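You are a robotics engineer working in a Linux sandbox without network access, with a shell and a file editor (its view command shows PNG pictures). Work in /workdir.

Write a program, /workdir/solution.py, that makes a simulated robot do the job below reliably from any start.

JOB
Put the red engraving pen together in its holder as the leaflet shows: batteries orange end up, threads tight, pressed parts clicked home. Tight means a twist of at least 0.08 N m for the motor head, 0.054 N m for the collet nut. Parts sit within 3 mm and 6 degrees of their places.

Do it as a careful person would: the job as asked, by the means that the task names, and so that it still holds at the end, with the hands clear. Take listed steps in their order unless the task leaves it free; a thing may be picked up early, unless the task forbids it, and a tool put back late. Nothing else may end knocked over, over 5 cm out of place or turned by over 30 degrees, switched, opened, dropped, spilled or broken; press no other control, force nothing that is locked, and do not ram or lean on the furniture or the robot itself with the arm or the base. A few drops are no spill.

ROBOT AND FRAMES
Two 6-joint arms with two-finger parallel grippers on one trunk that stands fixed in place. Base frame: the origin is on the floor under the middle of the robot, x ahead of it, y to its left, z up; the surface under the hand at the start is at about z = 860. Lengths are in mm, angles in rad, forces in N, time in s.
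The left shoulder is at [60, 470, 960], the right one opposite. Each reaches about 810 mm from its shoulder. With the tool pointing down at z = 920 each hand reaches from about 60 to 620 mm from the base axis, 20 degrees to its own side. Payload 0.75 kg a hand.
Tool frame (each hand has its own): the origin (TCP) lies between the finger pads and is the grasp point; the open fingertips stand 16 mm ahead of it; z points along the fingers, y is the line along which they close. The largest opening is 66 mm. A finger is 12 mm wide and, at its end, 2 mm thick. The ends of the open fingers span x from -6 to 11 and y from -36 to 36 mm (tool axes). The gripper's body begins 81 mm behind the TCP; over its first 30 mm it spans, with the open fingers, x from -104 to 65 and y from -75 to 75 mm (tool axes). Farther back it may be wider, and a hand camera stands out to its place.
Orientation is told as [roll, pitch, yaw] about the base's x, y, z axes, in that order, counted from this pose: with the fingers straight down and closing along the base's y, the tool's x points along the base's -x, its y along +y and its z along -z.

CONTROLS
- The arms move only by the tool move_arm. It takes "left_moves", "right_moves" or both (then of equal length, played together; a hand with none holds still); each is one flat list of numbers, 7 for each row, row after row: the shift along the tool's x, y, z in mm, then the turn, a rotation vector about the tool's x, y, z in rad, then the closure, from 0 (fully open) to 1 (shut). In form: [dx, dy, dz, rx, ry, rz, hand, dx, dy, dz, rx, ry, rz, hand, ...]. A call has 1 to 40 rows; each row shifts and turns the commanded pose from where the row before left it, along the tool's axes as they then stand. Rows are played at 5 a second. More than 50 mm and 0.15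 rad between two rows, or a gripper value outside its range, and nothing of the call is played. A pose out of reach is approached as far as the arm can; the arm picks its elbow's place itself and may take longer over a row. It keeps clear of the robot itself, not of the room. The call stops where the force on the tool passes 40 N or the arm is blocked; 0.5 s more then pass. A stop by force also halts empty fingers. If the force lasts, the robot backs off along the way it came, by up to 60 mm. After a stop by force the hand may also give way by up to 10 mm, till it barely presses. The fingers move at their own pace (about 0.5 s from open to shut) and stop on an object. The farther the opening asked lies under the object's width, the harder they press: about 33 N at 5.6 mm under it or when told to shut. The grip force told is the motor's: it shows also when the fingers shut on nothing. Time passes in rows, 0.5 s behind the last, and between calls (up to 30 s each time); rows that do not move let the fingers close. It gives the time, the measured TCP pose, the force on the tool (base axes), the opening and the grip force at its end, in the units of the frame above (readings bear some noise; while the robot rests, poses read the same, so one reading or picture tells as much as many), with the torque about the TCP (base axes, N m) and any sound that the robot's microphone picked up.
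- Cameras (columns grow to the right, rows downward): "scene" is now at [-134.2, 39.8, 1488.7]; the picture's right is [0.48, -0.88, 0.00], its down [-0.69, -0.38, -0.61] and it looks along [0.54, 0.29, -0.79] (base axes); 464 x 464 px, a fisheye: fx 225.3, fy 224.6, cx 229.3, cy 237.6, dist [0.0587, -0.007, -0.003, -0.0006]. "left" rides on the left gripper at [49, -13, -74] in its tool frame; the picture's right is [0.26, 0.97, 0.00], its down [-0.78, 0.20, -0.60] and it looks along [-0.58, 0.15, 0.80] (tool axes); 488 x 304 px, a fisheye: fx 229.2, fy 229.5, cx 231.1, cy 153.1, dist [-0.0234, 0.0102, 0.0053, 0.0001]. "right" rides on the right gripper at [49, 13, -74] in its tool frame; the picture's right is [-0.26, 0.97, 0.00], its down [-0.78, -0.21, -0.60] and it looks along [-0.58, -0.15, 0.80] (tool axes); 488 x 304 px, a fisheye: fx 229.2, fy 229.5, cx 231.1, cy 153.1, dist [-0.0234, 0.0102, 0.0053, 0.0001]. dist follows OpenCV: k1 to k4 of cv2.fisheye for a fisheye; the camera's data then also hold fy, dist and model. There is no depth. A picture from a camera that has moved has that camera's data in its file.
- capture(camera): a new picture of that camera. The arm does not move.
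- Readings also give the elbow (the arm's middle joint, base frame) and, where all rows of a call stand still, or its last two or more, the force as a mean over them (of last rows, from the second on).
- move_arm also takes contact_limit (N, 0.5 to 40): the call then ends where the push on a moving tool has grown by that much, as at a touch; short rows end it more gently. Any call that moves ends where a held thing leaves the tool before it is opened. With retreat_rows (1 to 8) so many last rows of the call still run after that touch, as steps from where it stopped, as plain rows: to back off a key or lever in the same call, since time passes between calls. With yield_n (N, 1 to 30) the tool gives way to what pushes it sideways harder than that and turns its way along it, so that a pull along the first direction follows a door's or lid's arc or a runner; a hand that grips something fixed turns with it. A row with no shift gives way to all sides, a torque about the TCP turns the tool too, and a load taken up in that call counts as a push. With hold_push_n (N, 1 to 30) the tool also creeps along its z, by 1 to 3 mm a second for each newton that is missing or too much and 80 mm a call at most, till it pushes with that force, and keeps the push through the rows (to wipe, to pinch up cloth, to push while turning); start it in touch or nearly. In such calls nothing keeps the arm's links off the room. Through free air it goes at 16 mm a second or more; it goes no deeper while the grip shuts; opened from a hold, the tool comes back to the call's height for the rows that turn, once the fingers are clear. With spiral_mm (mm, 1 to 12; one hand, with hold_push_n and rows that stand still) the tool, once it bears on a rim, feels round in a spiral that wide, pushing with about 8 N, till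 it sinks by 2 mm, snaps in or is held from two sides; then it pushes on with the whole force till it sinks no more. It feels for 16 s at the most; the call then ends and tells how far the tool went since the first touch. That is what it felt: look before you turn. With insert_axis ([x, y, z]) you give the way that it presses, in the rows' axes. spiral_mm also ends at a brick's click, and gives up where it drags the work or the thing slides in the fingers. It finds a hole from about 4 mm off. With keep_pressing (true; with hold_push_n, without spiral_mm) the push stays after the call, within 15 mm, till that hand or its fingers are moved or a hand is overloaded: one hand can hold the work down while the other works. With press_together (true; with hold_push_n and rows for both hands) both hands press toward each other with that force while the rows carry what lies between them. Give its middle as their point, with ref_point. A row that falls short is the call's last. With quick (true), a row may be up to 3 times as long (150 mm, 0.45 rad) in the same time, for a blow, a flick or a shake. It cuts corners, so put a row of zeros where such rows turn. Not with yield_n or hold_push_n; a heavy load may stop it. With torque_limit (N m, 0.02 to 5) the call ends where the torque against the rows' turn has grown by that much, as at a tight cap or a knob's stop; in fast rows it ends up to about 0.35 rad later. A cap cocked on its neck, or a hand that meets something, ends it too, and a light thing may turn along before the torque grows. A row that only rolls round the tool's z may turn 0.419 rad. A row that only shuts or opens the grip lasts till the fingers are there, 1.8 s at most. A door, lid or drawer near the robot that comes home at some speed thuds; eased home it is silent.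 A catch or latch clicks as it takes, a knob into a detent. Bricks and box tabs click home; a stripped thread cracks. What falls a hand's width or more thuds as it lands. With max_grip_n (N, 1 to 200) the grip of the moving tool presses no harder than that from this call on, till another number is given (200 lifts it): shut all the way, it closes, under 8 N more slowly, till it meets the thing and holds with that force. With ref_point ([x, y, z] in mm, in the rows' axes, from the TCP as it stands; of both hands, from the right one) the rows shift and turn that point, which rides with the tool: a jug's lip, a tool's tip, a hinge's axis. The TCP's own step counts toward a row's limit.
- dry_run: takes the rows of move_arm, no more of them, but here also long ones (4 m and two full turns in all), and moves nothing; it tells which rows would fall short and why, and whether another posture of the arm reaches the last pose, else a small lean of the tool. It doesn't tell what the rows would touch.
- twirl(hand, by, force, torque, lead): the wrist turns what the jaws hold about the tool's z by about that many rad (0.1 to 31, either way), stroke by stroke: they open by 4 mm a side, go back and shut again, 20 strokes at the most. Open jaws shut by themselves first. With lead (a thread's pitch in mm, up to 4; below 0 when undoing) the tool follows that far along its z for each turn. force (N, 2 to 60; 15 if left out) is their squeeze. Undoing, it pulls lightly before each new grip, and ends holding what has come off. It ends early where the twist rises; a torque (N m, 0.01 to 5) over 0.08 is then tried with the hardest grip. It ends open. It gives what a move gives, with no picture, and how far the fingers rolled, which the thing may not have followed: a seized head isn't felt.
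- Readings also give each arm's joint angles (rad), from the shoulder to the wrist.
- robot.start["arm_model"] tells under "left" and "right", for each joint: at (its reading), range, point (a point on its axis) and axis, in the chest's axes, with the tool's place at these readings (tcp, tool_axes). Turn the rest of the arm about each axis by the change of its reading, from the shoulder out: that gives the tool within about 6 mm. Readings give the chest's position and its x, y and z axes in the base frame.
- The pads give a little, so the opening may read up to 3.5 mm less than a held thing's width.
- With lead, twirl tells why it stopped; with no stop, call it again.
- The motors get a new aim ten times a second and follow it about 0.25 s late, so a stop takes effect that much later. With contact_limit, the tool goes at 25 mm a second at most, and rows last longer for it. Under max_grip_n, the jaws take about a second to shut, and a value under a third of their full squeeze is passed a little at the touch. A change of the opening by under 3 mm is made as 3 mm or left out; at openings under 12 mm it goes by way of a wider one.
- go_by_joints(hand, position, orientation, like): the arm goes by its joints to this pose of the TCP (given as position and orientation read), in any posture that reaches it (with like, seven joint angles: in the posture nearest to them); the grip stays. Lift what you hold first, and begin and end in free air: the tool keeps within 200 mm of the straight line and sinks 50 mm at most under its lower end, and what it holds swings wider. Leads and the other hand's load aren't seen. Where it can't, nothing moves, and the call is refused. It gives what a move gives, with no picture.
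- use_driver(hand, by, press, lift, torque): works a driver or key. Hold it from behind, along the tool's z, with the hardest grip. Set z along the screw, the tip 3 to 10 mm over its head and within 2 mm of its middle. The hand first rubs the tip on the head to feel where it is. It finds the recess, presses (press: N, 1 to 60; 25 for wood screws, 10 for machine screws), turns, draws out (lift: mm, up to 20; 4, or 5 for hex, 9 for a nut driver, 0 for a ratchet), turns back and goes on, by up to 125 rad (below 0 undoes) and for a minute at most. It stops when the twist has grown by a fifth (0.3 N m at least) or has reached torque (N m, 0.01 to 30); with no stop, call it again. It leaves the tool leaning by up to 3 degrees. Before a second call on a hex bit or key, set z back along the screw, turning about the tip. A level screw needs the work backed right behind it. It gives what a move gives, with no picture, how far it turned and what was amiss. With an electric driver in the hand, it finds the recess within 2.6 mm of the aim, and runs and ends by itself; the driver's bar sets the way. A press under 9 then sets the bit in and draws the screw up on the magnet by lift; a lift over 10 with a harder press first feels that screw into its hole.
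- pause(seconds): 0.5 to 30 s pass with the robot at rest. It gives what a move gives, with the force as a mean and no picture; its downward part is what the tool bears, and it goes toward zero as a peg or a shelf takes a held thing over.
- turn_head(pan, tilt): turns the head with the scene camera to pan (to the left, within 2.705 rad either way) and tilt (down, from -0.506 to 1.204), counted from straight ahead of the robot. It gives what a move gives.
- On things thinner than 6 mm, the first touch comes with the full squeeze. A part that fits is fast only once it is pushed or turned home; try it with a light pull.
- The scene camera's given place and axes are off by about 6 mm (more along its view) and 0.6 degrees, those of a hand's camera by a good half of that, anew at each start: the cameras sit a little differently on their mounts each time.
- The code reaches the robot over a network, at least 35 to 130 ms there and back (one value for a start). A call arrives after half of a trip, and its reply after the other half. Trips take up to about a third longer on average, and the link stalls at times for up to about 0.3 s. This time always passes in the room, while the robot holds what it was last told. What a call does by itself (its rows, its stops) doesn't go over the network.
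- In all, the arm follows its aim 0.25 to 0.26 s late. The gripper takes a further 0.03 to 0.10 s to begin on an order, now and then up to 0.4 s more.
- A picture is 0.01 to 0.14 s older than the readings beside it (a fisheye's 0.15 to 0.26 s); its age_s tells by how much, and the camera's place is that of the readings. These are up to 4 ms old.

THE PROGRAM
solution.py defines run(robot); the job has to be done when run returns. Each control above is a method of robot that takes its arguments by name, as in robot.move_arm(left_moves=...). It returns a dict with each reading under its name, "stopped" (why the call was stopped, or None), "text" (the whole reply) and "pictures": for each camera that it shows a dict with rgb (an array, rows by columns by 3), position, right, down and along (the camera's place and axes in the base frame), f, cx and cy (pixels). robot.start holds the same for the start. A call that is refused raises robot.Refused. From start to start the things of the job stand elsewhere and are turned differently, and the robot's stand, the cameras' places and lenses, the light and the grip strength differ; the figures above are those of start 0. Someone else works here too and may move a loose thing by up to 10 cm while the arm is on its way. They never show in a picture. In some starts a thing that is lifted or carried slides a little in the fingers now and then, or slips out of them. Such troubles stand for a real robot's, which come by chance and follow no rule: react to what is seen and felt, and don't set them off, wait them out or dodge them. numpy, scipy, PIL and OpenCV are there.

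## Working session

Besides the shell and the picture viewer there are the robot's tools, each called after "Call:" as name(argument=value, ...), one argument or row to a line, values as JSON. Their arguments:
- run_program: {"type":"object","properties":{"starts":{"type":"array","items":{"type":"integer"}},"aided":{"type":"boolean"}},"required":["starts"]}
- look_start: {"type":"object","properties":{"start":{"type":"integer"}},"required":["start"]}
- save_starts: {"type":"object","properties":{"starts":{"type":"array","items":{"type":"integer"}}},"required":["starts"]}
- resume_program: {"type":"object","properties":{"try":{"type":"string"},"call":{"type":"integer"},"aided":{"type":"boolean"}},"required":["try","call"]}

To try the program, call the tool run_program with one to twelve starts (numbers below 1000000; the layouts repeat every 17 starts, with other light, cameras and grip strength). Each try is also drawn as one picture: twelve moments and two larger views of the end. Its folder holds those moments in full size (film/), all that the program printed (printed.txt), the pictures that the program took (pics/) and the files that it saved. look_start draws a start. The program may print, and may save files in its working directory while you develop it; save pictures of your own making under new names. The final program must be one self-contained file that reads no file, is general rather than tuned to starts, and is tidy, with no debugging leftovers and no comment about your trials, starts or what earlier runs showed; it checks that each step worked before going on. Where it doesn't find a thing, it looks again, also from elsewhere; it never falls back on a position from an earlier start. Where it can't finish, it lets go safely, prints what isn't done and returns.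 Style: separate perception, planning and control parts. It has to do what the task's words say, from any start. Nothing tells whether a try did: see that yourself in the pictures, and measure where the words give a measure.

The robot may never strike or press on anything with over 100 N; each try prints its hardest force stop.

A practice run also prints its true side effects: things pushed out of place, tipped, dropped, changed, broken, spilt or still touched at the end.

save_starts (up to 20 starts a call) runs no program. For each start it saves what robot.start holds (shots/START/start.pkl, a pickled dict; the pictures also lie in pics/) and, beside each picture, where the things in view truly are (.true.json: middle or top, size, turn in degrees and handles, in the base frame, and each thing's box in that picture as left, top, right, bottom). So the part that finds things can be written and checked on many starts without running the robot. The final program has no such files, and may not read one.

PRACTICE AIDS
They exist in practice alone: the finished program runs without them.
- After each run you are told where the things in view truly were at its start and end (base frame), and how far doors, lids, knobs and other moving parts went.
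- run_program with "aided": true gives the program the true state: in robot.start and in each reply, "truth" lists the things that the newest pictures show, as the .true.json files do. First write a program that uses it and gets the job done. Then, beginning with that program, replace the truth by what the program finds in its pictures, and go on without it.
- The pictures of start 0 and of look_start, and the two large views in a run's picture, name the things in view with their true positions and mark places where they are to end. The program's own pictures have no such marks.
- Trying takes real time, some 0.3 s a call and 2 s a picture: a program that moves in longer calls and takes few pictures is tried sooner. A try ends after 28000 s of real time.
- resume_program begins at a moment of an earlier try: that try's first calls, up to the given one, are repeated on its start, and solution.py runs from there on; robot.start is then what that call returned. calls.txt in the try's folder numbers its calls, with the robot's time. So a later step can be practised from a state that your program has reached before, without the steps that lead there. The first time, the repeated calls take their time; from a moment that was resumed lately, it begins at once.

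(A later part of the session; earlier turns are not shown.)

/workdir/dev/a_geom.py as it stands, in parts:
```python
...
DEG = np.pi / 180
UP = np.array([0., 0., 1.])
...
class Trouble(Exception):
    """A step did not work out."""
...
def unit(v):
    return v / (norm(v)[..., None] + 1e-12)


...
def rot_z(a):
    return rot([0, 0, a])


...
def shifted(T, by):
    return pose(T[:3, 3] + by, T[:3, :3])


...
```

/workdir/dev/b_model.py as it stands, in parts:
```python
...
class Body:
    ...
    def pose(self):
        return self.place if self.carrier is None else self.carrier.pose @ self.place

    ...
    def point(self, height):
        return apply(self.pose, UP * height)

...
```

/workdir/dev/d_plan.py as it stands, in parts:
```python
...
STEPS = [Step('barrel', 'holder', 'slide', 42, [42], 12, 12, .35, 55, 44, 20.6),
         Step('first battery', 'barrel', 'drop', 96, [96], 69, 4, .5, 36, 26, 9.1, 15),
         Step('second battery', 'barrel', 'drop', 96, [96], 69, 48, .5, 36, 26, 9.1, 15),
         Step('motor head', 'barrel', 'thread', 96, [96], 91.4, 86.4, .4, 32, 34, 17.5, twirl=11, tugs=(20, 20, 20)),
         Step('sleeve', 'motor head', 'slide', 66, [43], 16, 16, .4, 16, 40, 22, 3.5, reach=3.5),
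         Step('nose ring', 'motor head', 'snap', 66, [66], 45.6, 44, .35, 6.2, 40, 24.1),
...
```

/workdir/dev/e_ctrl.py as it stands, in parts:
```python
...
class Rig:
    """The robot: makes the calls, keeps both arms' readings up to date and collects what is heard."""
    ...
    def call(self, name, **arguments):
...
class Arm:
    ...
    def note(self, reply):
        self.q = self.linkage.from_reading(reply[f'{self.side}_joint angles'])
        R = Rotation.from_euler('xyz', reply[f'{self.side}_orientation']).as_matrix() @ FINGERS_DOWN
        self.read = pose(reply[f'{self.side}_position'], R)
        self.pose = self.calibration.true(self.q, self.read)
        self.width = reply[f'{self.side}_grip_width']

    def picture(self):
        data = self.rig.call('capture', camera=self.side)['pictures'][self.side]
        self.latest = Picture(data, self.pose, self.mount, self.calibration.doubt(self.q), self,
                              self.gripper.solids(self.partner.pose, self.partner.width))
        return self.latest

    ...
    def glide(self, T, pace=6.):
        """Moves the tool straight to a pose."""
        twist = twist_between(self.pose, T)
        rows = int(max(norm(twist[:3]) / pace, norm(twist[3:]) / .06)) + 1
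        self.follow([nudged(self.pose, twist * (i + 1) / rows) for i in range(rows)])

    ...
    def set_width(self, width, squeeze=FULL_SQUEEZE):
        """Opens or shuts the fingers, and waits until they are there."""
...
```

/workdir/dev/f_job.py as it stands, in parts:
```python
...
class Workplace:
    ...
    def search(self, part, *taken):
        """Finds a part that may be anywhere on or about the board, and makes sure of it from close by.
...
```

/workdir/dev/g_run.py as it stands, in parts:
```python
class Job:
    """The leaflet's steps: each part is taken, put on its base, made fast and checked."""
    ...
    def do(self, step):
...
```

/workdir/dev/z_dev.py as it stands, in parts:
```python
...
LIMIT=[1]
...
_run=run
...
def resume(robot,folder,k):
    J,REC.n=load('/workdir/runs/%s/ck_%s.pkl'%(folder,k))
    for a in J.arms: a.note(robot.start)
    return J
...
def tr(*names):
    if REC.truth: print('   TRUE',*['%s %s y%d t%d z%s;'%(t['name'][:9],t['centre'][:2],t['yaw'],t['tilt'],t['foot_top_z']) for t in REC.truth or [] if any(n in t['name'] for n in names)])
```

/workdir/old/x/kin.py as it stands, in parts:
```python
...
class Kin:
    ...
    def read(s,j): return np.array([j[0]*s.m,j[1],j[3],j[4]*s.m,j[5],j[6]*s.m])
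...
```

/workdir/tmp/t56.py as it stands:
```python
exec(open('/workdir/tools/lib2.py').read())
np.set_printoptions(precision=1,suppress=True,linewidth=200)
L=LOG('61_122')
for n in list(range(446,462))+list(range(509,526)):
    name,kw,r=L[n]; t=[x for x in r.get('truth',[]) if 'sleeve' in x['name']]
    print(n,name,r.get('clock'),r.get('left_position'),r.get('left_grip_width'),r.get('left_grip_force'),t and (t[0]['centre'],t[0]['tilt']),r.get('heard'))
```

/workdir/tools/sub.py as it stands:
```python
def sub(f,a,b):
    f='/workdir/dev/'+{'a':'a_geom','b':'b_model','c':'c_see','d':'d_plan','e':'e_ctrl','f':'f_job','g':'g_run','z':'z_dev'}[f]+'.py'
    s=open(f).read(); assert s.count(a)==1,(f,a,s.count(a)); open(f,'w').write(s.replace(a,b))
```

View /workdir/tmp/a.png

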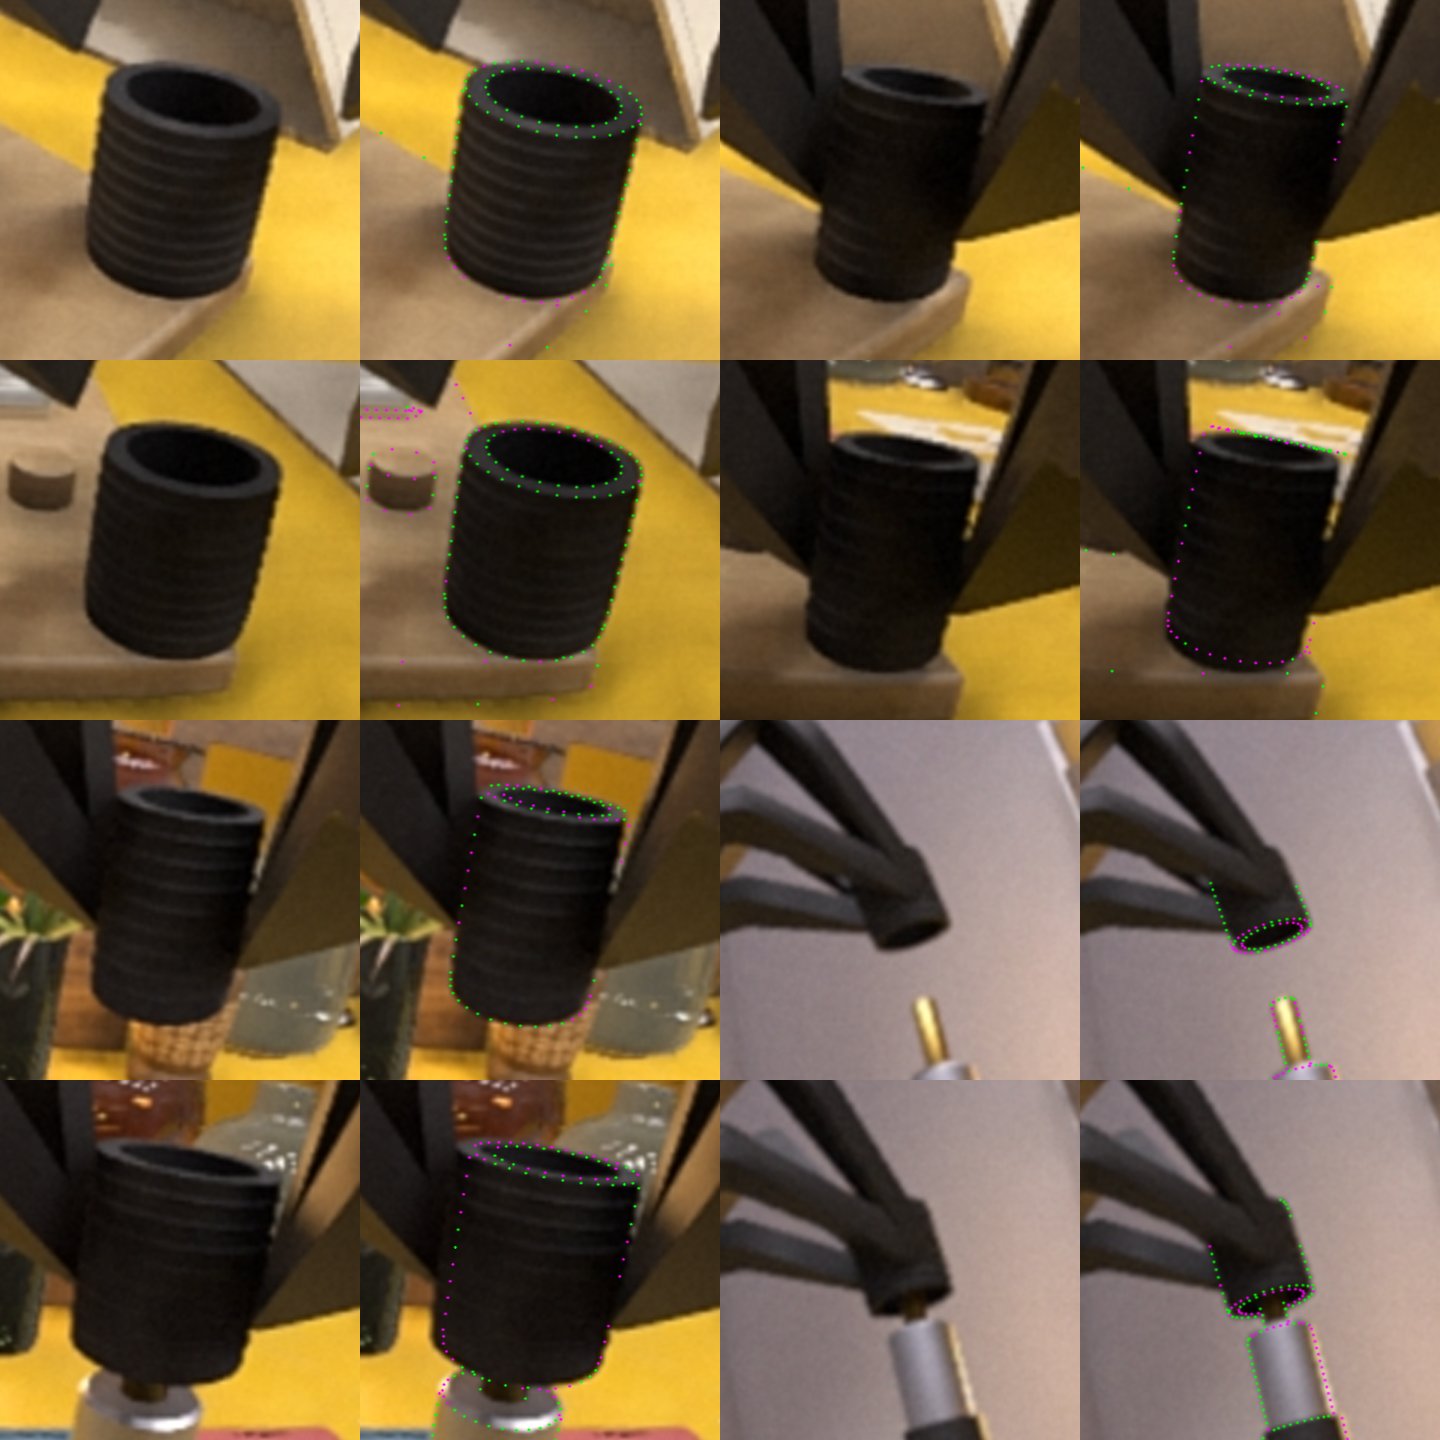

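```bash
cd /workdir && for r in 57_92 48_38 55_84; do echo $r; ./pr $r 150 | grep -B5 -A1 "left the tool" | head -9 | cut -c1-140; done; grep -h "shifted in the fingers\|not in the fingers\|does not show in" runs/05[2-9]*/printed.txt runs/06*/printed.txt | cut -c1-100
```

```text
57_92
531-536 sink [-1.2 -0.5 -1. ]
540-540 strokes left t45 h-1 100
544-546 look collet 0.50 l:0.47/0.50[0.3 0.2 0.6] mv0.5/0.0 rel[0. 0. 55.9] lean0.0
547-547 align [-0.3 0.4 -1.3]
547-549 sink [0.7 -1.2 6.1]
 ![551 move_arm] stopped in row 4 (left hand): the held thing left the tool; the commanded pose is now the measured one
 TROUBLE 551 stroke the left arm stopped short: stopped in row 4 (left hand): the held thing left the tool; the commanded pose is now the me
555-555 strokes left t45 h-1 100
48_38
561-563 look collet 0.50 r:0.56/0.50[0.8 1.1 0.1] mv0.5/0.1 rel[-0. 0. 54.6] lean0.1
575-577 look collet 0.48 r:0.55/0.48[0.9 1.3 0.4] mv0.7/0.1 rel[0.1 0. 54. ] lean0.1
589-591 look collet 0.51 r:0.56/0.51[0.6 1.1 0.1] mv0.5/0.2 rel[0. 0. 53.4] lean0.2
595-597 look collet 0.48 r:0.54/0.48[0.7 1.4 0.1] mv0.1/0.1 rel[0. 0. 53.3] lean0.1
601-603 look collet 0.48 r:0.56/0.48[0.7 1. 0.3] mv0.1/0.2 rel[0. 0. 53.3] lean0.2
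 ![605 move_arm] stopped in row 17 (right hand): the held thing left the tool; the commanded pose is now the measured one
 TROUBLE 605 stroke the right arm stopped short: stopped in row 17 (right hand): the held thing left the tool; the commanded pose is now the
609-609 strokes right t45 h83 100
--
55_84
352-352 align [-0.1 -0.7 -1.8]
352-354 sink [0.8 -0.7 -0. ]
354-356 set_width width 24.1
356-358 look sleeve 0.45 r:0.37/0.45[0.1 -0.1 -0.3] mv1.2/0.2
359-359 seating t53 h74
 ![361 go_by_joints] heard: thud | stopped (right hand): the held thing left the tool; the commanded pose is now the measured one
 TROUBLE 361 travel the right arm stopped short: stopped (right hand): the held thing left the tool; the commanded pose is now the measured 
361-361 seating t53 h74
--
  TROUBLE 327 watch the sleeve has shifted in the fingers
  TROUBLE 363 feel the sleeve is not in the fingers
  TROUBLE 419 feel the sleeve is not in the fingers
  TROUBLE 440 watch the burr has shifted in the fingers
  TROUBLE 446 watch the burr has shifted in the fingers
  TROUBLE 215 watch the motor head has shifted in the fingers
  TROUBLE 818 watch the cap has shifted in the fingers
  TROUBLE 847 watch the cap has shifted in the fingers
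```

```bash
cd /workdir && cat > tmp/t57.py <<'E'
import re,glob,numpy as np,collections
D=collections.defaultdict(list)
for f in sorted(glob.glob('runs/05[3-8]_*/printed.txt')+glob.glob('runs/06[1-9]_*/printed.txt')):
    L=open(f).read().split('\n'); flag=0
    for l in L:
        if ' seating ' in l: flag=1
        m=re.search(r'look (\w+) .* mv([\d.]+)/([\d.]+)',l)
        if m and flag: D[m[1]].append((float(m[2]),float(m[3]),f.split('/')[1][1:].replace('start',''))); flag=0
for k,v in D.items():
    a=np.array([x[:2] for x in v]); print(k,len(v),'median',np.median(a,0),' big:',' '.join('%s:%.1f/%.0f'%(x[2],x[0],x[1]) for x in v if x[0]>2.5 or x[1]>5))
E
python tmp/t57.py
```

```text
barrel 53 median [0.7 0.9]  big: 55_84:2.6/2 55_89:2.9/2 56_84:4.4/2 58_102:3.3/3 61_123:3.5/3
first 53 median [0.5 0.6]  big: 
second 53 median [0.5 0.6]  big: 
motor 54 median [0.4  1.05]  big: 58_100:5.8/1
sleeve 46 median [0.6 0.6]  big: 54_62:6.9/1 58_102:2.4/7 58_107:3.6/0 58_111:2.8/3 61_121:2.6/7 61_122:2.0/6
nose 44 median [0.3 0.5]  big: 61_115:4.0/0
burr 46 median [0.7  1.45]  big: 55_91:5.3/0 61_121:3.7/1
collet 44 median [0.3 0.6]  big: 
cap 49 median [0.6 0.8]  big: 55_89:2.9/2 58_100:4.7/4 58_103:3.0/2 61_118:3.8/2 61_119:3.0/1
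```

```bash
cd /workdir && sed -i 's/list(range(446,462))+list(range(509,526))/range(525,549)/' tmp/t56.py && OMP_NUM_THREADS=1 python tmp/t56.py | cut -c1-120
```

```text
525 capture None None None None ([460.0, 42.0, 1069.0], 8) None
526 move_arm 763.8 [459.8, 53.9, 1040.1] 22.7 18.9 ([460.0, 42.0, 1034.0], 2) None
527 pause 764.9 [459.5, 53.8, 1039.7] 25.1 6.4 ([459.0, 42.0, 1033.0], 2) None
528 capture None None None None ([459.0, 42.0, 1033.0], 2) None
529 capture None None None None ([459.0, 42.0, 1033.0], 2) None
530 move_arm 768.1 [461.4, 54.0, 1035.1] 25.3 4.1 ([462.0, 43.0, 1029.0], 0) None
531 move_arm 770.5 [458.9, 52.7, 1033.2] 25.3 4.1 ([459.0, 42.0, 1027.0], 0) None
532 move_arm 772.9 [461.2, 54.7, 1033.6] 25.3 3.8 ([461.0, 43.0, 1027.0], 0) None
533 move_arm 775.3 [460.9, 53.8, 1033.5] 25.3 4.0 ([461.0, 43.0, 1027.0], 0) None
534 move_arm 776.3 [460.6, 53.6, 1031.7] 25.3 4.0 ([461.0, 43.0, 1025.0], 0) None
535 move_arm 777.2 [460.6, 53.7, 1030.2] 25.3 4.2 ([461.0, 43.0, 1024.0], 0) None
536 move_arm 778.2 [460.9, 53.3, 1030.1] 25.3 4.1 ([461.0, 42.0, 1024.0], 0) None
537 move_arm 779.2 [460.0, 54.1, 1022.3] 25.4 3.8 ([460.0, 43.0, 1016.0], 2) None
538 move_arm 780.2 [459.8, 54.6, 1018.5] 25.3 4.0 ([460.0, 44.0, 1012.0], 2) None
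539 move_arm 781.2 [460.6, 53.7, 1014.3] 25.3 3.8 ([460.0, 42.0, 1008.0], 2) None
540 move_arm 782.2 [460.6, 53.4, 1009.6] 25.3 4.5 ([460.0, 42.0, 1003.0], 2) None
541 move_arm 783.2 [460.5, 53.7, 1005.4] 25.3 3.8 ([460.0, 42.0, 999.0], 2) None
542 move_arm 784.1 [460.7, 53.6, 1004.2] 25.3 3.9 ([460.0, 42.0, 998.0], 2) None
543 move_arm 785.1 [460.6, 53.6, 1003.8] 25.3 3.7 ([460.0, 42.0, 997.0], 2) None
544 move_arm 786.1 [460.7, 53.5, 1003.2] 25.3 3.8 ([460.0, 42.0, 997.0], 0) None
545 move_arm 786.9 [460.7, 53.4, 1003.2] 25.3 3.3 ([460.0, 42.0, 997.0], 0) None
546 move_arm 787.9 [460.6, 53.6, 1003.1] 40.3 0.1 ([460.0, 42.0, 997.0], 0) None
547 move_arm 790.8 [459.2, 52.6, 1056.6] 40.3 0.1 ([460.0, 42.0, 997.0], 0) None
548 move_arm 792.0 [458.5, 51.1, 1059.4] 65.9 0.0 ([460.0, 42.0, 997.0], 0) None
```

```bash
cd /workdir && PYTHONPATH=tools python - <<'E'
from sub import sub
sub('e','''            arm.note(reply)
        return reply
''','''            arm.note(reply)
        return reply

    def pictures(self, arms):
        """New pictures from these hands.  Pictures lag, so the arms first rest for a moment."""
        self.call('pause', seconds=.5)
        return [arm.picture() for arm in arms]
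''')
sub('f','''        picture = arm.picture()
        if arm.mount''','''        [picture] = self.rig.pictures([arm])
        if arm.mount''')
sub('f','''        self.rig.call('pause', seconds=.5)
        pictures = [arm.picture() for arm in arms]
''','''        pictures = self.rig.pictures(arms)
''')
sub('g','''        fall, heights = (step.rest''','''        arm.bias[2] = 0
        fall, heights = (step.rest''')
sub('d','tugs=(20, 20, 20)','tugs=(20, 14, 14)')
sub('d','twirl=14, tugs=(15,)','twirl=12, tugs=(12,)')
E
cat > dev/x34.py <<'E'
def main(robot):
    # the belief about the holder is shifted, as if someone had moved it
    J=resume(robot,'061_start123',5); LIMIT[0]=6
    H=J.place.holder; H.place=shifted(H.place@pose(R=rot_z(15*DEG)),np.array([-40,-45,0]))
    J.do(STEPS[5]); tr('holder','ring')
E
./mk x34; grep -h STEP runs/061_start123/printed.txt
```

```text
== STEP 0 barrel call 67 t=114 real 297
== STEP 1 first battery call 118 t=177 real 379
== STEP 2 second battery call 169 t=243 real 462
== STEP 3 motor head call 223 t=304 real 535
== STEP 4 sleeve call 383 t=572 real 862
== STEP 5 nose ring call 437 t=640 real 941
== STEP 6 burr call 499 t=718 real 1054
== STEP 7 collet nut call 559 t=799 real 1150
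== STEP 8 cap call 722 t=1068 real 1495
```

Call:
resume_program(
  try="061_start123",
  call=437,
  aided=true,
)

```text
start 123: the program ran to its end; ended at 797 s after 107 calls; force stops 1, the hardest at 40 N; side effects: none; picture: runs/062_start123/film.png
truly, at the start (base frame, mm): battery barrel middle [383.0, 34.0, 917.0], turned -90.0 degrees; battery middle [383.0, 89.0, 891.0], turned -90.0 degrees; battery middle [328.0, 89.0, 891.0], turned -90.0 degrees; rubber grip sleeve middle [454.0, -198.0, 874.0], turned 161.0 degrees; motor head middle [380.0, -152.0, 902.0], turned -90.0 degrees; nose ring middle [275.0, -5.0, 873.0], turned -90.0 degrees; yellow-banded burr middle [295.0, -152.0, 893.0], turned -90.0 degrees; collet nut middle [271.0, 52.0, 877.0], turned -90.0 degrees; clear guard cap middle [205.0, -236.0, 869.0], turned 58.0 degrees; pen parts board middle [335.0, -60.0, 872.0], turned -90.0 degrees; assembly holder middle [355.0, -60.0, 890.0], turned -90.0 degrees; polishing cloth middle [335.0, 246.0, 861.0], its own corners [[236.0, 353.0, 861.0], [225.0, 159.0, 861.0], [422.0, 146.0, 862.0], [433.0, 340.0, 862.0]], 100% lying open; leaf stencil middle [530.0, 35.0, 860.0], turned -92.0 degrees; engraving pen leaflet middle [335.0, -470.0, 993.0], turned -93.0 degrees; silver polish tin lid middle [505.0, 250.0, 879.0], turned -90.0 degrees; heart stencil middle [530.0, -235.0, 860.0], turned -94.0 degrees
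truly, at the end (base frame, mm): battery barrel middle [355.0, -59.0, 929.0], turned -91.0 degrees; rubber grip sleeve middle [355.0, -60.0, 997.0], turned -115.0 degrees; motor head middle [355.0, -59.0, 1000.0], turned -50.0 degrees; nose ring middle [355.0, -59.0, 1016.0], turned -123.0 degrees; yellow-banded burr middle [295.0, -152.0, 893.0], turned -90.0 degrees; collet nut middle [271.0, 52.0, 877.0], turned -90.0 degrees; clear guard cap middle [205.0, -236.0, 869.0], turned 58.0 degrees; assembly holder middle [355.0, -60.0, 890.0], turned -91.0 degrees; pen parts board middle [335.0, -60.0, 872.0], turned -90.0 degrees; diamond stencil middle [535.0, -100.0, 860.0], turned -88.0 degrees; heart stencil middle [530.0, -235.0, 860.0], turned -94.0 degrees; leaf stencil middle [530.0, 35.0, 860.0], turned -92.0 degrees; top left drawer unit drawer middle [453.0, 35.0, 744.0], slid to 0.0 (shut 0.0, open 475.0); air plant middle [691.0, -101.0, 1011.0], turned -90.0 degrees; engraving pen leaflet middle [335.0, -470.0, 993.0], turned -93.0 degrees; polishing cloth middle [335.0, 246.0, 861.0], its own corners [[236.0, 353.0, 861.0], [225.0, 159.0, 861.0], [422.0, 146.0, 862.0], [433.0, 340.0, 862.0]], 100% lying open
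truly, parts that move: top left drawer unit drawer slides from 0 (shut) to 475 (open) mm: 0 at the start, 0 to 0 on the way, 0 at the end; second left drawer unit drawer slides from 0 (shut) to 475 (open) mm: 0 at the start, 0 to 0 on the way, 0 at the end
```

```bash
cd /workdir && ./pr 62_123 170 | head -50
```

```text
== STEP 5 nose ring call 437 t=640 real 0
437-437 grasp right t25 h80 part-tilt 25
 ![444 go_by_joints] stopped (right hand): the force on the tool passed its limit at 40 N (the readings are from after the stop); the commanded pose is now the measured o
 TROUBLE 444 travel a move of the right arm went wrong (stopped (right hand): the force on the tool passed its limit at 40 N (the readings are from after the stop); the c
444-444 grasp right t25 h20 part-tilt 25
451-453 look nose r 0.64 r:0.45/0.64[0.5 -2. -0.7] mv0.4/0.1
 TROUBLE 453 approach something seems to have been moved
455-460 glance r unlocked 0.18 d188 t25 h15
460-468 glance r unlocked 0.15 d217 t4 h99
468-468 find_holder [21. 0.3 9. ] -1 score 0.47 cpu16
455-468 take_stock STOCK missed ['holder'] faint [] cpu19
468-468 grasp left t35 h-90 part-tilt 35
471-473 look nose r 0.73 l:0.46/0.73[0.3 -0.6 -1.9] mv0.4/0.0
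 TROUBLE 473 approach something seems to have been moved
475-483 glance r ok 0.45 d168 t15 h14
483-488 glance r ok 0.47 d190 t15 h54
475-488 take_stock STOCK missed ['burr'] faint ['burr']
488-488 grasp left t35 h-30 part-tilt 35
496-498 look nose r 0.68 l:0.48/0.68[0.2 0.1 -0.1] mv0.7/0.1
499-501 align [-0.3 -0.4 -0. ]
501-502 sink [-0.4 -0.4 -0.6]
502-503 set_width width 24.1
503-505 look nose r 0.60 l:0.47/0.60[-0.1 -0.2 0. ] mv0.7/0.1
506-506 seating t35 h-59
512-515 look nose r 0.65 l:0.62/0.66[0.1 0.4 0.9] r:0.57/0.61[-0.2 -2.2 -0.7] mv0.2/0.2 rel[-2.7 2.5 98.5] lean0.9
516-519 look nose r 0.62 l:0.56/0.64[-0. 0.6 -0. ] r:0.58/0.57[-0.3 -0.4 -0.3] mv0.2/0.2 rel[0.4 -1.1 74.5] lean0.2
519-523 align [-0.2 -0.3 -0.3]
523-526 sink [-0.6 -0.4 0.2]
526-534 sink [0. -1.2 -1.4]
534-535 press 6 [0.8 -1. -2.1]
535-536 press 12 [0.2 -1.2 -1.9]
 ![537 move_arm] heard: snap
536-537 press 17 [1.2 -2. -0.8]
541-544 look nose r 0.55 l:0.53/0.54[0.3 -0.3 -0.4] r:0.54/0.55[0.2 0.2 -0.1] mv0.4/0.2 rel[-0. -0.1 44.4] lean0.2
 TRUE nose ring [355.0, -59.0] y-123 t0 z[1011.0, 1020.0]; assembly [355.0, -60.0] y-91 t0 z[869.0, 911.0];
 TRUE nose ring [355.0, -59.0] y-123 t0 z[1011.0, 1020.0]; assembly [355.0, -60.0] y-91 t0 z[869.0, 911.0];
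END calls 544 t=797 real 186
 
```

```bash
cd /workdir && cat > dev/x35.py <<'E'
def main(robot):
    # forced drops: the fingers open once just after the lift
    LIMIT[0]=14; k=int(round(robot.start['left_position'][0]*10+robot.start['right_position'][1]*10))
    names=[s.part for s in STEPS]; todo={names[i] for i in {0:(0,5),1:(1,7),2:(3,8),3:(2,6)}[k%4]}; print('DROPS',todo)
    take=Job.take
    def take2(J,part,step,base):
        take(J,part,step,base)
        if part.name in todo:
            todo.remove(part.name); a=part.carrier
            with contextlib.suppress(Trouble): a.glide(shifted(a.pose,unit((base.point(0)-a.pose[:3,3])*[1,1,0])*25+UP*10))
            a.set_width(step.opening); a.set_width(0); robot.capture(camera=a.side); print('FORCED DROP'); tr(part.name.split()[-1]); raise Trouble('dropped')
    Job.take=take2
    _run(robot)
E
./mk x35
```

```text
(no output)
```

Call:
run_program(
  starts=[124,125,126,127,128,129],
  aided=true,
)

```text
start 124: the program ran to its end; ended at 1348 s after 916 calls; force stops 0; side effects: none; picture: runs/063_start124/film.png
truly, at the start (base frame, mm): battery barrel middle [483.0, -16.0, 917.0], turned -90.0 degrees; battery middle [483.0, 39.0, 891.0], turned -90.0 degrees; battery middle [428.0, 39.0, 891.0], turned -90.0 degrees; rubber grip sleeve middle [459.0, -286.0, 883.0], turned 96.0 degrees; motor head middle [480.0, -202.0, 902.0], turned -90.0 degrees; nose ring middle [375.0, -55.0, 873.0], turned -90.0 degrees; collet nut middle [371.0, 2.0, 877.0], turned -90.0 degrees; clear guard cap middle [372.0, -244.0, 879.0], turned 178.0 degrees; engraving pen leaflet middle [443.0, -559.0, 993.0], turned -91.0 degrees; assembly holder middle [455.0, -110.0, 890.0], turned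 -90.0 degrees; pen parts board middle [435.0, -110.0, 872.0], turned -90.0 degrees; polishing cloth middle [435.0, 196.0, 861.0], its own corners [[336.0, 303.0, 861.0], [325.0, 109.0, 861.0], [522.0, 96.0, 862.0], [533.0, 290.0, 862.0]], 100% lying open; heart stencil middle [630.0, -285.0, 860.0], turned -94.0 degrees; star stencil middle [635.0, -420.0, 860.0], turned -87.0 degrees; silver polish tin lid middle [605.0, 200.0, 879.0], turned -90.0 degrees; oak block middle [600.0, 425.0, 748.0], turned -2.0 degrees
truly, at the end (base frame, mm): battery barrel middle [455.0, -110.0, 929.0], turned 176.0 degrees; rubber grip sleeve middle [455.0, -110.0, 997.0], turned -143.0 degrees; motor head middle [455.0, -110.0, 1000.0], turned -62.0 degrees; nose ring middle [455.0, -110.0, 1016.0], turned -93.0 degrees; yellow-banded burr middle [455.0, -110.0, 1041.0], turned -32.0 degrees; collet nut middle [455.0, -110.0, 1029.0], turned -39.0 degrees; clear guard cap middle [455.0, -110.0, 1043.0], turned -170.0 degrees; polishing cloth middle [435.0, 196.0, 861.0], its own corners [[336.0, 303.0, 861.0], [325.0, 109.0, 861.0], [522.0, 96.0, 862.0], [533.0, 290.0, 862.0]], 100% lying open; engraving pen leaflet middle [443.0, -559.0, 993.0], turned -91.0 degrees; assembly holder middle [455.0, -110.0, 890.0], turned -92.0 degrees; pen parts board middle [435.0, -110.0, 872.0], turned -90.0 degrees; silver polish tin lid middle [605.0, 200.0, 879.0], turned -90.0 degrees; silver polish tin middle [605.0, 200.0, 870.0], turned -90.0 degrees
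truly, parts that move: top left drawer unit drawer slides from 0 (shut) to 475 (open) mm: 0 at the start, 0 to 0 on the way, 0 at the end; second left drawer unit drawer slides from 0 (shut) to 475 (open) mm: 0 at the start, 0 to 0 on the way, 0 at the end

start 125: the program ran to its end; ended at 3030 s after 1929 calls; force stops 0; side effects: ek guard is still touched; picture: runs/063_start125/film.png
truly, at the start (base frame, mm): battery barrel middle [383.0, 34.0, 917.0], turned -90.0 degrees; battery middle [383.0, 89.0, 891.0], turned -90.0 degrees; battery middle [328.0, 89.0, 891.0], turned -90.0 degrees; rubber grip sleeve middle [338.0, -229.0, 883.0], turned 145.0 degrees; motor head middle [380.0, -152.0, 902.0], turned -90.0 degrees; nose ring middle [275.0, -5.0, 873.0], turned -90.0 degrees; yellow-banded burr middle [295.0, -152.0, 893.0], turned -90.0 degrees; collet nut middle [271.0, 52.0, 877.0], turned -90.0 degrees; clear guard cap middle [223.0, -217.0, 870.0], turned 92.0 degrees; assembly holder middle [355.0, -60.0, 890.0], turned -90.0 degrees; pen parts board middle [335.0, -60.0, 872.0], turned -90.0 degrees; engraving pen leaflet middle [324.0, -505.0, 993.0], turned -91.0 degrees; heart stencil middle [530.0, -235.0, 860.0], turned -94.0 degrees; polishing cloth middle [335.0, 246.0, 861.0], its own corners [[236.0, 353.0, 861.0], [225.0, 159.0, 861.0], [422.0, 146.0, 862.0], [433.0, 340.0, 862.0]], 100% lying open; star stencil middle [535.0, -370.0, 860.0], turned -87.0 degrees; leaf stencil middle [530.0, 35.0, 860.0], turned -92.0 degrees
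truly, at the end (base frame, mm): battery barrel middle [355.0, -59.0, 929.0], turned -97.0 degrees; rubber grip sleeve middle [355.0, -59.0, 997.0], turned -143.0 degrees; motor head middle [355.0, -59.0, 1000.0], turned -107.0 degrees; nose ring middle [355.0, -59.0, 1016.0], turned -86.0 degrees; collet nut middle [355.0, -59.0, 1029.0], turned -109.0 degrees; clear guard cap middle [29.0, -211.0, 843.0], turned 176.0 degrees; polishing cloth middle [335.0, 246.0, 861.0], its own corners [[236.0, 353.0, 861.0], [225.0, 159.0, 861.0], [422.0, 146.0, 862.0], [433.0, 340.0, 862.0]], 100% lying open; engraving pen leaflet middle [324.0, -505.0, 993.0], turned -91.0 degrees; assembly holder middle [355.0, -59.0, 890.0], turned -93.0 degrees; silver polish tin lid middle [505.0, 250.0, 879.0], turned -90.0 degrees; pen parts board middle [335.0, -60.0, 872.0], turned -90.0 degrees; silver polish tin middle [505.0, 250.0, 870.0], turned -90.0 degrees; heart stencil middle [530.0, -235.0, 860.0], turned -94.0 degrees; star stencil middle [535.0, -370.0, 860.0], turned -87.0 degrees; diamond stencil middle [535.0, -102.0, 860.0], turned -88.0 degrees; slate coaster middle [518.0, -540.0, 862.0], turned -92.0 degrees
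truly, parts that move: top left drawer unit drawer slides from 0 (shut) to 475 (open) mm: 0 at the start, 0 to 0 on the way, 0 at the end; second left drawer unit drawer slides from 0 (shut) to 475 (open) mm: 0 at the start, 0 to 0 on the way, 0 at the end

start 126: the program ran to its end; ended at 604 s after 418 calls; force stops 0; side effects: none; picture: runs/063_start126/film.png
truly, at the start (base frame, mm): battery barrel middle [433.0, 134.0, 917.0], turned -90.0 degrees; battery middle [433.0, 189.0, 891.0], turned -90.0 degrees; battery middle [378.0, 189.0, 891.0], turned -90.0 degrees; rubber grip sleeve middle [430.0, -113.0, 883.0], turned -90.0 degrees; motor head middle [430.0, -52.0, 902.0], turned -90.0 degrees; nose ring middle [325.0, 95.0, 873.0], turned -90.0 degrees; collet nut middle [321.0, 152.0, 877.0], turned -90.0 degrees; clear guard cap middle [268.0, -131.0, 870.0], turned 79.0 degrees; pen parts board middle [385.0, 40.0, 872.0], turned -90.0 degrees; assembly holder middle [405.0, 40.0, 890.0], turned -90.0 degrees; polishing cloth middle [385.0, 346.0, 861.0], its own corners [[286.0, 453.0, 861.0], [275.0, 259.0, 861.0], [472.0, 246.0, 862.0], [483.0, 440.0, 862.0]], 100% lying open; engraving pen leaflet middle [397.0, -396.0, 993.0], turned -88.0 degrees; heart stencil middle [580.0, -135.0, 860.0], turned -94.0 degrees; leaf stencil middle [580.0, 135.0, 860.0], turned -92.0 degrees; diamond stencil middle [585.0, 0.0, 860.0], turned -88.0 degrees; top left drawer unit drawer middle [503.0, 135.0, 744.0], slid to 0.0 (shut 0.0, open 475.0)
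truly, at the end (base frame, mm): battery barrel middle [405.0, 40.0, 929.0], turned -90.0 degrees; rubber grip sleeve middle [430.0, -113.0, 883.0], turned -90.0 degrees; motor head middle [426.0, -29.0, 902.0], turned -90.0 degrees; nose ring middle [325.0, 95.0, 873.0], turned -90.0 degrees; collet nut middle [321.0, 152.0, 877.0], turned -90.0 degrees; clear guard cap middle [268.0, -131.0, 870.0], turned 79.0 degrees; engraving pen leaflet middle [397.0, -396.0, 993.0], turned -88.0 degrees; polishing cloth middle [385.0, 346.0, 861.0], its own corners [[286.0, 453.0, 861.0], [275.0, 259.0, 861.0], [472.0, 246.0, 862.0], [483.0, 440.0, 862.0]], 100% lying open; pen parts board middle [385.0, 40.0, 872.0], turned -90.0 degrees; assembly holder middle [405.0, 40.0, 890.0], turned -90.0 degrees; silver polish tin lid middle [555.0, 350.0, 879.0], turned -90.0 degrees; silver polish tin middle [555.0, 350.0, 870.0], turned -90.0 degrees; star stencil middle [585.0, -270.0, 860.0], turned -87.0 degrees
truly, parts that move: top left drawer unit drawer slides from 0 (shut) to 475 (open) mm: 0 at the start, 0 to 0 on the way, 0 at the end; second left drawer unit drawer slides from 0 (shut) to 475 (open) mm: 0 at the start, 0 to 0 on the way, 0 at the end

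start 127: the program ran to its end; ended at 1776 s after 1177 calls; force stops 0; side effects: none; picture: runs/063_start127/film.png
truly, at the start (base frame, mm): battery barrel middle [483.0, 34.0, 917.0], turned -90.0 degrees; battery middle [483.0, 89.0, 891.0], turned -90.0 degrees; battery middle [428.0, 89.0, 891.0], turned -90.0 degrees; rubber grip sleeve middle [403.0, -260.0, 873.0], turned 178.0 degrees; motor head middle [480.0, -152.0, 902.0], turned -90.0 degrees; nose ring middle [375.0, -5.0, 873.0], turned -90.0 degrees; collet nut middle [371.0, 52.0, 877.0], turned -90.0 degrees; clear guard cap middle [325.0, -193.0, 874.0], turned -140.0 degrees; assembly holder middle [455.0, -60.0, 890.0], turned -90.0 degrees; pen parts board middle [435.0, -60.0, 872.0], turned -90.0 degrees; polishing cloth middle [435.0, 246.0, 861.0], its own corners [[336.0, 353.0, 861.0], [325.0, 159.0, 861.0], [522.0, 146.0, 862.0], [533.0, 340.0, 862.0]], 100% lying open; engraving pen leaflet middle [448.0, -496.0, 993.0], turned -90.0 degrees; heart stencil middle [630.0, -235.0, 860.0], turned -94.0 degrees; diamond stencil middle [635.0, -100.0, 860.0], turned -88.0 degrees; leaf stencil middle [630.0, 35.0, 860.0], turned -92.0 degrees; silver polish tin lid middle [605.0, 250.0, 879.0], turned -90.0 degrees
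truly, at the end (base frame, mm): battery barrel middle [454.0, -61.0, 929.0], turned 174.0 degrees; rubber grip sleeve middle [455.0, -60.0, 997.0], turned 122.0 degrees; motor head middle [454.0, -61.0, 1000.0], turned -144.0 degrees; nose ring middle [454.0, -61.0, 1016.0], turned -86.0 degrees; yellow-banded burr middle [454.0, -61.0, 1041.0], turned -44.0 degrees; collet nut middle [454.0, -61.0, 1029.0], turned -121.0 degrees; clear guard cap middle [454.0, -61.0, 1043.0], turned 127.0 degrees; polishing cloth middle [435.0, 246.0, 861.0], its own corners [[336.0, 353.0, 861.0], [325.0, 159.0, 861.0], [522.0, 146.0, 862.0], [533.0, 340.0, 862.0]], 100% lying open; engraving pen leaflet middle [448.0, -496.0, 993.0], turned -90.0 degrees; assembly holder middle [454.0, -61.0, 890.0], turned -94.0 degrees; pen parts board middle [435.0, -60.0, 872.0], turned -90.0 degrees; silver polish tin lid middle [605.0, 250.0, 879.0], turned -90.0 degrees; silver polish tin middle [605.0, 250.0, 870.0], turned -90.0 degrees
truly, parts that move: top left drawer unit drawer slides from 0 (shut) to 475 (open) mm: 0 at the start, 0 to 0 on the way, 0 at the end; second left drawer unit drawer slides from 0 (shut) to 475 (open) mm: 0 at the start, 0 to 0 on the way, 0 at the end

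start 128: the program ran to its end; ended at 1572 s after 1076 calls; force stops 0; side effects: none; picture: runs/063_start128/film.png
truly, at the start (base frame, mm): battery barrel middle [433.0, 34.0, 917.0], turned -90.0 degrees; battery middle [433.0, 89.0, 891.0], turned -90.0 degrees; battery middle [378.0, 89.0, 891.0], turned -90.0 degrees; rubber grip sleeve middle [355.0, -260.0, 872.0], turned 2.0 degrees; motor head middle [430.0, -152.0, 902.0], turned -90.0 degrees; nose ring middle [325.0, -5.0, 873.0], turned -90.0 degrees; yellow-banded burr middle [345.0, -152.0, 893.0], turned -90.0 degrees; collet nut middle [321.0, 52.0, 877.0], turned -90.0 degrees; clear guard cap middle [307.0, -208.0, 878.0], turned -94.0 degrees; pen parts board middle [385.0, -60.0, 872.0], turned -90.0 degrees; assembly holder middle [405.0, -60.0, 890.0], turned -90.0 degrees; polishing cloth middle [385.0, 246.0, 861.0], its own corners [[286.0, 353.0, 861.0], [275.0, 159.0, 861.0], [472.0, 146.0, 862.0], [483.0, 340.0, 862.0]], 100% lying open; engraving pen leaflet middle [382.0, -516.0, 993.0], turned -85.0 degrees; leaf stencil middle [580.0, 35.0, 860.0], turned -92.0 degrees; silver polish tin lid middle [555.0, 250.0, 879.0], turned -90.0 degrees; silver polish tin middle [555.0, 250.0, 870.0], turned -90.0 degrees
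truly, at the end (base frame, mm): battery barrel middle [405.0, -60.0, 929.0], turned 177.0 degrees; rubber grip sleeve middle [405.0, -59.0, 997.0], turned -40.0 degrees; motor head middle [405.0, -60.0, 1000.0], turned -128.0 degrees; nose ring middle [405.0, -60.0, 1016.0], turned -96.0 degrees; collet nut middle [405.0, -60.0, 1029.0], turned -92.0 degrees; clear guard cap middle [405.0, -60.0, 1043.0], turned -133.0 degrees; polishing cloth middle [385.0, 246.0, 861.0], its own corners [[286.0, 353.0, 861.0], [275.0, 159.0, 861.0], [472.0, 146.0, 862.0], [483.0, 340.0, 862.0]], 100% lying open; engraving pen leaflet middle [382.0, -516.0, 993.0], turned -85.0 degrees; assembly holder middle [405.0, -60.0, 890.0], turned -90.0 degrees; pen parts board middle [385.0, -60.0, 872.0], turned -90.0 degrees; silver polish tin lid middle [555.0, 250.0, 879.0], turned -90.0 degrees; silver polish tin middle [555.0, 250.0, 870.0], turned -90.0 degrees; heart stencil middle [580.0, -235.0, 860.0], turned -94.0 degrees; star stencil middle [585.0, -370.0, 860.0], turned -87.0 degrees
truly, parts that move: top left drawer unit drawer slides from 0 (shut) to 475 (open) mm: 0 at the start, 0 to 0 on the way, 0 at the end; second left drawer unit drawer slides from 0 (shut) to 475 (open) mm: 0 at the start, 0 to 0 on the way, 0 at the end

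start 129: the program ran to its end; ended at 1630 s after 1161 calls; force stops 0; side effects: none; picture: runs/063_start129/film.png
truly, at the start (base frame, mm): battery barrel middle [383.0, 134.0, 917.0], turned -90.0 degrees; battery middle [383.0, 189.0, 891.0], turned -90.0 degrees; battery middle [328.0, 189.0, 891.0], turned -90.0 degrees; rubber grip sleeve middle [453.0, -101.0, 872.0], turned 88.0 degrees; motor head middle [380.0, -52.0, 902.0], turned -90.0 degrees; nose ring middle [275.0, 95.0, 873.0], turned -90.0 degrees; yellow-banded burr middle [295.0, -52.0, 893.0], turned -90.0 degrees; collet nut middle [271.0, 152.0, 877.0], turned -90.0 degrees; clear guard cap middle [345.0, -124.0, 879.0], turned -34.0 degrees; pen parts board middle [335.0, 40.0, 872.0], turned -90.0 degrees; assembly holder middle [355.0, 40.0, 890.0], turned -90.0 degrees; polishing cloth middle [335.0, 346.0, 861.0], its own corners [[236.0, 453.0, 861.0], [225.0, 259.0, 861.0], [422.0, 246.0, 862.0], [433.0, 440.0, 862.0]], 100% lying open; leaf stencil middle [530.0, 135.0, 860.0], turned -92.0 degrees; silver polish tin lid middle [505.0, 350.0, 879.0], turned -90.0 degrees; silver polish tin middle [505.0, 350.0, 870.0], turned -90.0 degrees; heart stencil middle [530.0, -135.0, 860.0], turned -94.0 degrees
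truly, at the end (base frame, mm): battery barrel middle [355.0, 40.0, 929.0], turned 178.0 degrees; rubber grip sleeve middle [356.0, 40.0, 997.0], turned -61.0 degrees; motor head middle [355.0, 40.0, 1000.0], turned -61.0 degrees; nose ring middle [355.0, 40.0, 1016.0], turned -96.0 degrees; yellow-banded burr middle [355.0, 40.0, 1041.0], turned -104.0 degrees; collet nut middle [355.0, 40.0, 1029.0], turned -80.0 degrees; clear guard cap middle [355.0, 40.0, 1043.0], turned 161.0 degrees; engraving pen leaflet middle [332.0, -402.0, 993.0], turned -88.0 degrees; polishing cloth middle [335.0, 346.0, 861.0], its own corners [[236.0, 453.0, 861.0], [225.0, 259.0, 861.0], [422.0, 246.0, 862.0], [433.0, 440.0, 862.0]], 100% lying open; silver polish tin lid middle [505.0, 350.0, 879.0], turned -90.0 degrees; pen parts board middle [335.0, 40.0, 872.0], turned -90.0 degrees; assembly holder middle [355.0, 40.0, 890.0], turned -91.0 degrees; star stencil middle [535.0, -270.0, 860.0], turned -87.0 degrees; slate coaster middle [518.0, -440.0, 862.0], turned -92.0 degrees; heart stencil middle [530.0, -135.0, 860.0], turned -94.0 degrees; leaf stencil middle [530.0, 135.0, 860.0], turned -92.0 degrees
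truly, parts that move: top left drawer unit drawer slides from 0 (shut) to 475 (open) mm: 0 at the start, 0 to 0 on the way, 0 at the end; second left drawer unit drawer slides from 0 (shut) to 475 (open) mm: 0 at the start, 0 to 0 on the way, 0 at the end
```

```bash
cd /workdir; for s in 124 125 126 127 128 129; do echo "$s $(grep -a DROPS runs/063_start$s/printed.txt)"; ./pt 63_$s 110 | cut -c1-125; grep -A1 "FORCED" runs/063_start$s/printed.txt | grep TRUE | cut -c1-170; done
```

```text
124 DROPS {'first battery', 'collet nut'}
  snaps 5 6 8, refused 0, END calls 916 t=1348 real 1442
   TRUE battery b [455.0, -110.0] y-180 t0 z[881.0, 977.0]; battery [478.0, 13.0] y-90 t0 z[883.0, 927.0]; battery [428.0, 39.0] y-90 t0 z[869.0, 913.0];
   TRUE collet nu [386.0, -18.0] y-89 t0 z[869.0, 884.0];
125 DROPS {'cap', 'motor head'}
  s2: 200-210 take_stock STOCK missed ['motor head'] faint ['motor head']
  s8: 1034-1034 glance NO VIEW (np.float64(59.5038134461305), 20, 150)
  s8: 1034-1034 glance NO VIEW (np.float64(-17.304869287745387), 20, 150)
  s8:  TROUBLE 1163 travel the right arm has no clear way
  s8: 1163-1163 glance NO VIEW (-40, 15, 165) cpu11
  s8:  TROUBLE 1163 travel the right arm has no clear way
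  s8: 1163-1163 glance NO VIEW (40, 15, 165) cpu15
  s8:  TROUBLE 1173 travel the right arm has no clear way
  s8: 1170-1173 glance NO VIEW (0, 15, 165) cpu11
  s8:  TROUBLE 1178 travel the right arm has no clear way
  s8: 1177-1178 glance NO VIEW (np.float64(-44.8905775607369), 20, 150) cpu11
  s8:  TROUBLE 1178 grasp no hand can take the cap where it is
  s8:  TROUBLE 1192 approach something seems to have been moved
  s8: 1213-1213 find_holder [19.7 -0.2 9. ] -4 score 0.45 cpu20
  s8: 1194-1213 take_stock STOCK missed ['holder'] faint ['motor head'] cpu24
  s8:  TROUBLE 1213 grasp no hand can take the cap where it is
  s8:  TROUBLE 1226 approach the cap is not where it was
  s8:  TROUBLE 1272 move the right arm has no clear way
  s8: 1272-1272 glance NO VIEW (35, 25, 220)
  s8:  TROUBLE 1324 travel the right arm has no clear way
  s8: 1324-1324 glance NO VIEW (-40, 15, 165) cpu10
  s8:  TROUBLE 1324 travel the right arm has no clear way
  s8: 1324-1324 glance NO VIEW (40, 15, 165) cpu15
  s8:  TROUBLE 1334 travel the right arm has no clear way
  s8: 1331-1334 glance NO VIEW (0, 15, 165) cpu12
  s8:  TROUBLE 1339 travel the right arm has no clear way
  s8: 1338-1339 glance NO VIEW (np.float64(-46.070864140840094), 20, 150) cpu11
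  s8: 1379-1379 glance NO VIEW (np.float64(57.59765686879449), 20, 150)
  s8: 1379-1379 glance NO VIEW (np.float64(-19.066801102514766), 20, 150)
  s8:  TROUBLE 1423 grasp no hand can take the cap where it is
  s8:  TROUBLE 1431 approach something seems to have been moved
  s8: 1433-1453 take_stock STOCK missed ['holder'] faint ['motor head', 'holder'] cpu5
  s8:  TROUBLE 1453 grasp no hand can take the cap where it is
  s8:  TROUBLE 1467 feel the cap is not in the fingers
  s8:  TROUBLE 1575 travel the right arm has no clear way
  s8: 1575-1575 glance NO VIEW (-40, 15, 165) cpu11
  s8:  TROUBLE 1575 travel the right arm has no clear way
  s8: 1575-1575 glance NO VIEW (40, 15, 165) cpu15
  s8:  TROUBLE 1585 travel the right arm has no clear way
  s8: 1582-1585 glance NO VIEW (0, 15, 165) cpu12
  s8:  TROUBLE 1590 travel the right arm has no clear way
  s8: 1589-1590 glance NO VIEW (np.float64(-45.32420192692076), 20, 150) cpu11
  s8: 1630-1630 glance NO VIEW (np.float64(53.199084965711656), 20, 150)
  s8: 1630-1630 glance NO VIEW (np.float64(-23.030343445161705), 20, 150)
  s8:  TROUBLE 1694 grasp no hand can take the cap where it is
  s8:  TROUBLE 1713 feel the cap is not in the fingers
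  s8:  TROUBLE 1745 travel the right arm has no clear way
  s8: 1745-1745 glance NO VIEW (-40, 15, 165) cpu9
  s8:  TROUBLE 1927 search the cap is not to be found
  s8: Not done, since the cap is not to be found: cap
  snaps 5 6, refused 0, END calls 1929 t=3030 real 3507
   TRUE motor hea [374.0, -130.0] y-90 t0 z[869.0, 935.0];
   TRUE clear gua [30.0, -210.0] y176 t90 z[829.0, 856.0];
126 DROPS {'cap', 'motor head'}
  s3:  TROUBLE 417 search the motor head is not to be found
  s3: Not done, since the motor head is not to be found: motor head, sleeve, nose ring, burr, collet nut, cap
  snaps, refused 0, END calls 418 t=604 real 729
   TRUE motor hea [426.0, -29.0] y-90 t0 z[869.0, 935.0];
127 DROPS {'cap', 'motor head'}
  s3:  TROUBLE 431 approach something seems to have been moved
  s3: 433-443 take_stock STOCK missed ['cap'] faint ['cap']
  s8:  TROUBLE 1026 put_on the cap does not go on
  s8:  TROUBLE 1057 approach the cap is not where it was
  s8: 1059-1077 take_stock STOCK missed ['holder'] faint ['holder', 'cap'] cpu3
  snaps 5 6 8, refused 0, END calls 1177 t=1776 real 1875
   TRUE motor hea [475.0, -127.0] y-90 t0 z[869.0, 935.0];
   TRUE clear gua [336.0, -174.0] y86 t73 z[856.0, 896.0];
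128 DROPS {'motor head', 'cap'}
  snaps 5 6 8, refused 3, END calls 1073 t=1572 real 1698
   TRUE motor hea [423.0, -128.0] y-94 t0 z[869.0, 935.0];
   TRUE clear gua [319.0, -189.0] y-93 t89 z[866.0, 891.0];
129 DROPS {'collet nut', 'first battery'}
  s3:  TROUBLE 424 approach something seems to have been moved
  s3: 426-498 take_stock STOCK missed ['cap'] faint [] cpu23
  s5: 685-720 take_stock STOCK missed ['holder', 'burr'] faint ['holder', 'burr'] cpu8
  snaps 5 6 8, refused 0, END calls 1161 t=1630 real 1709
   TRUE battery b [355.0, 40.0] y179 t0 z[881.0, 977.0]; battery [380.0, 163.0] y-90 t0 z[883.0, 927.0]; battery [328.0, 189.0] y-90 t0 z[869.0, 913.0];
   TRUE collet nu [285.0, 132.0] y-90 t0 z[869.0, 884.0];
```

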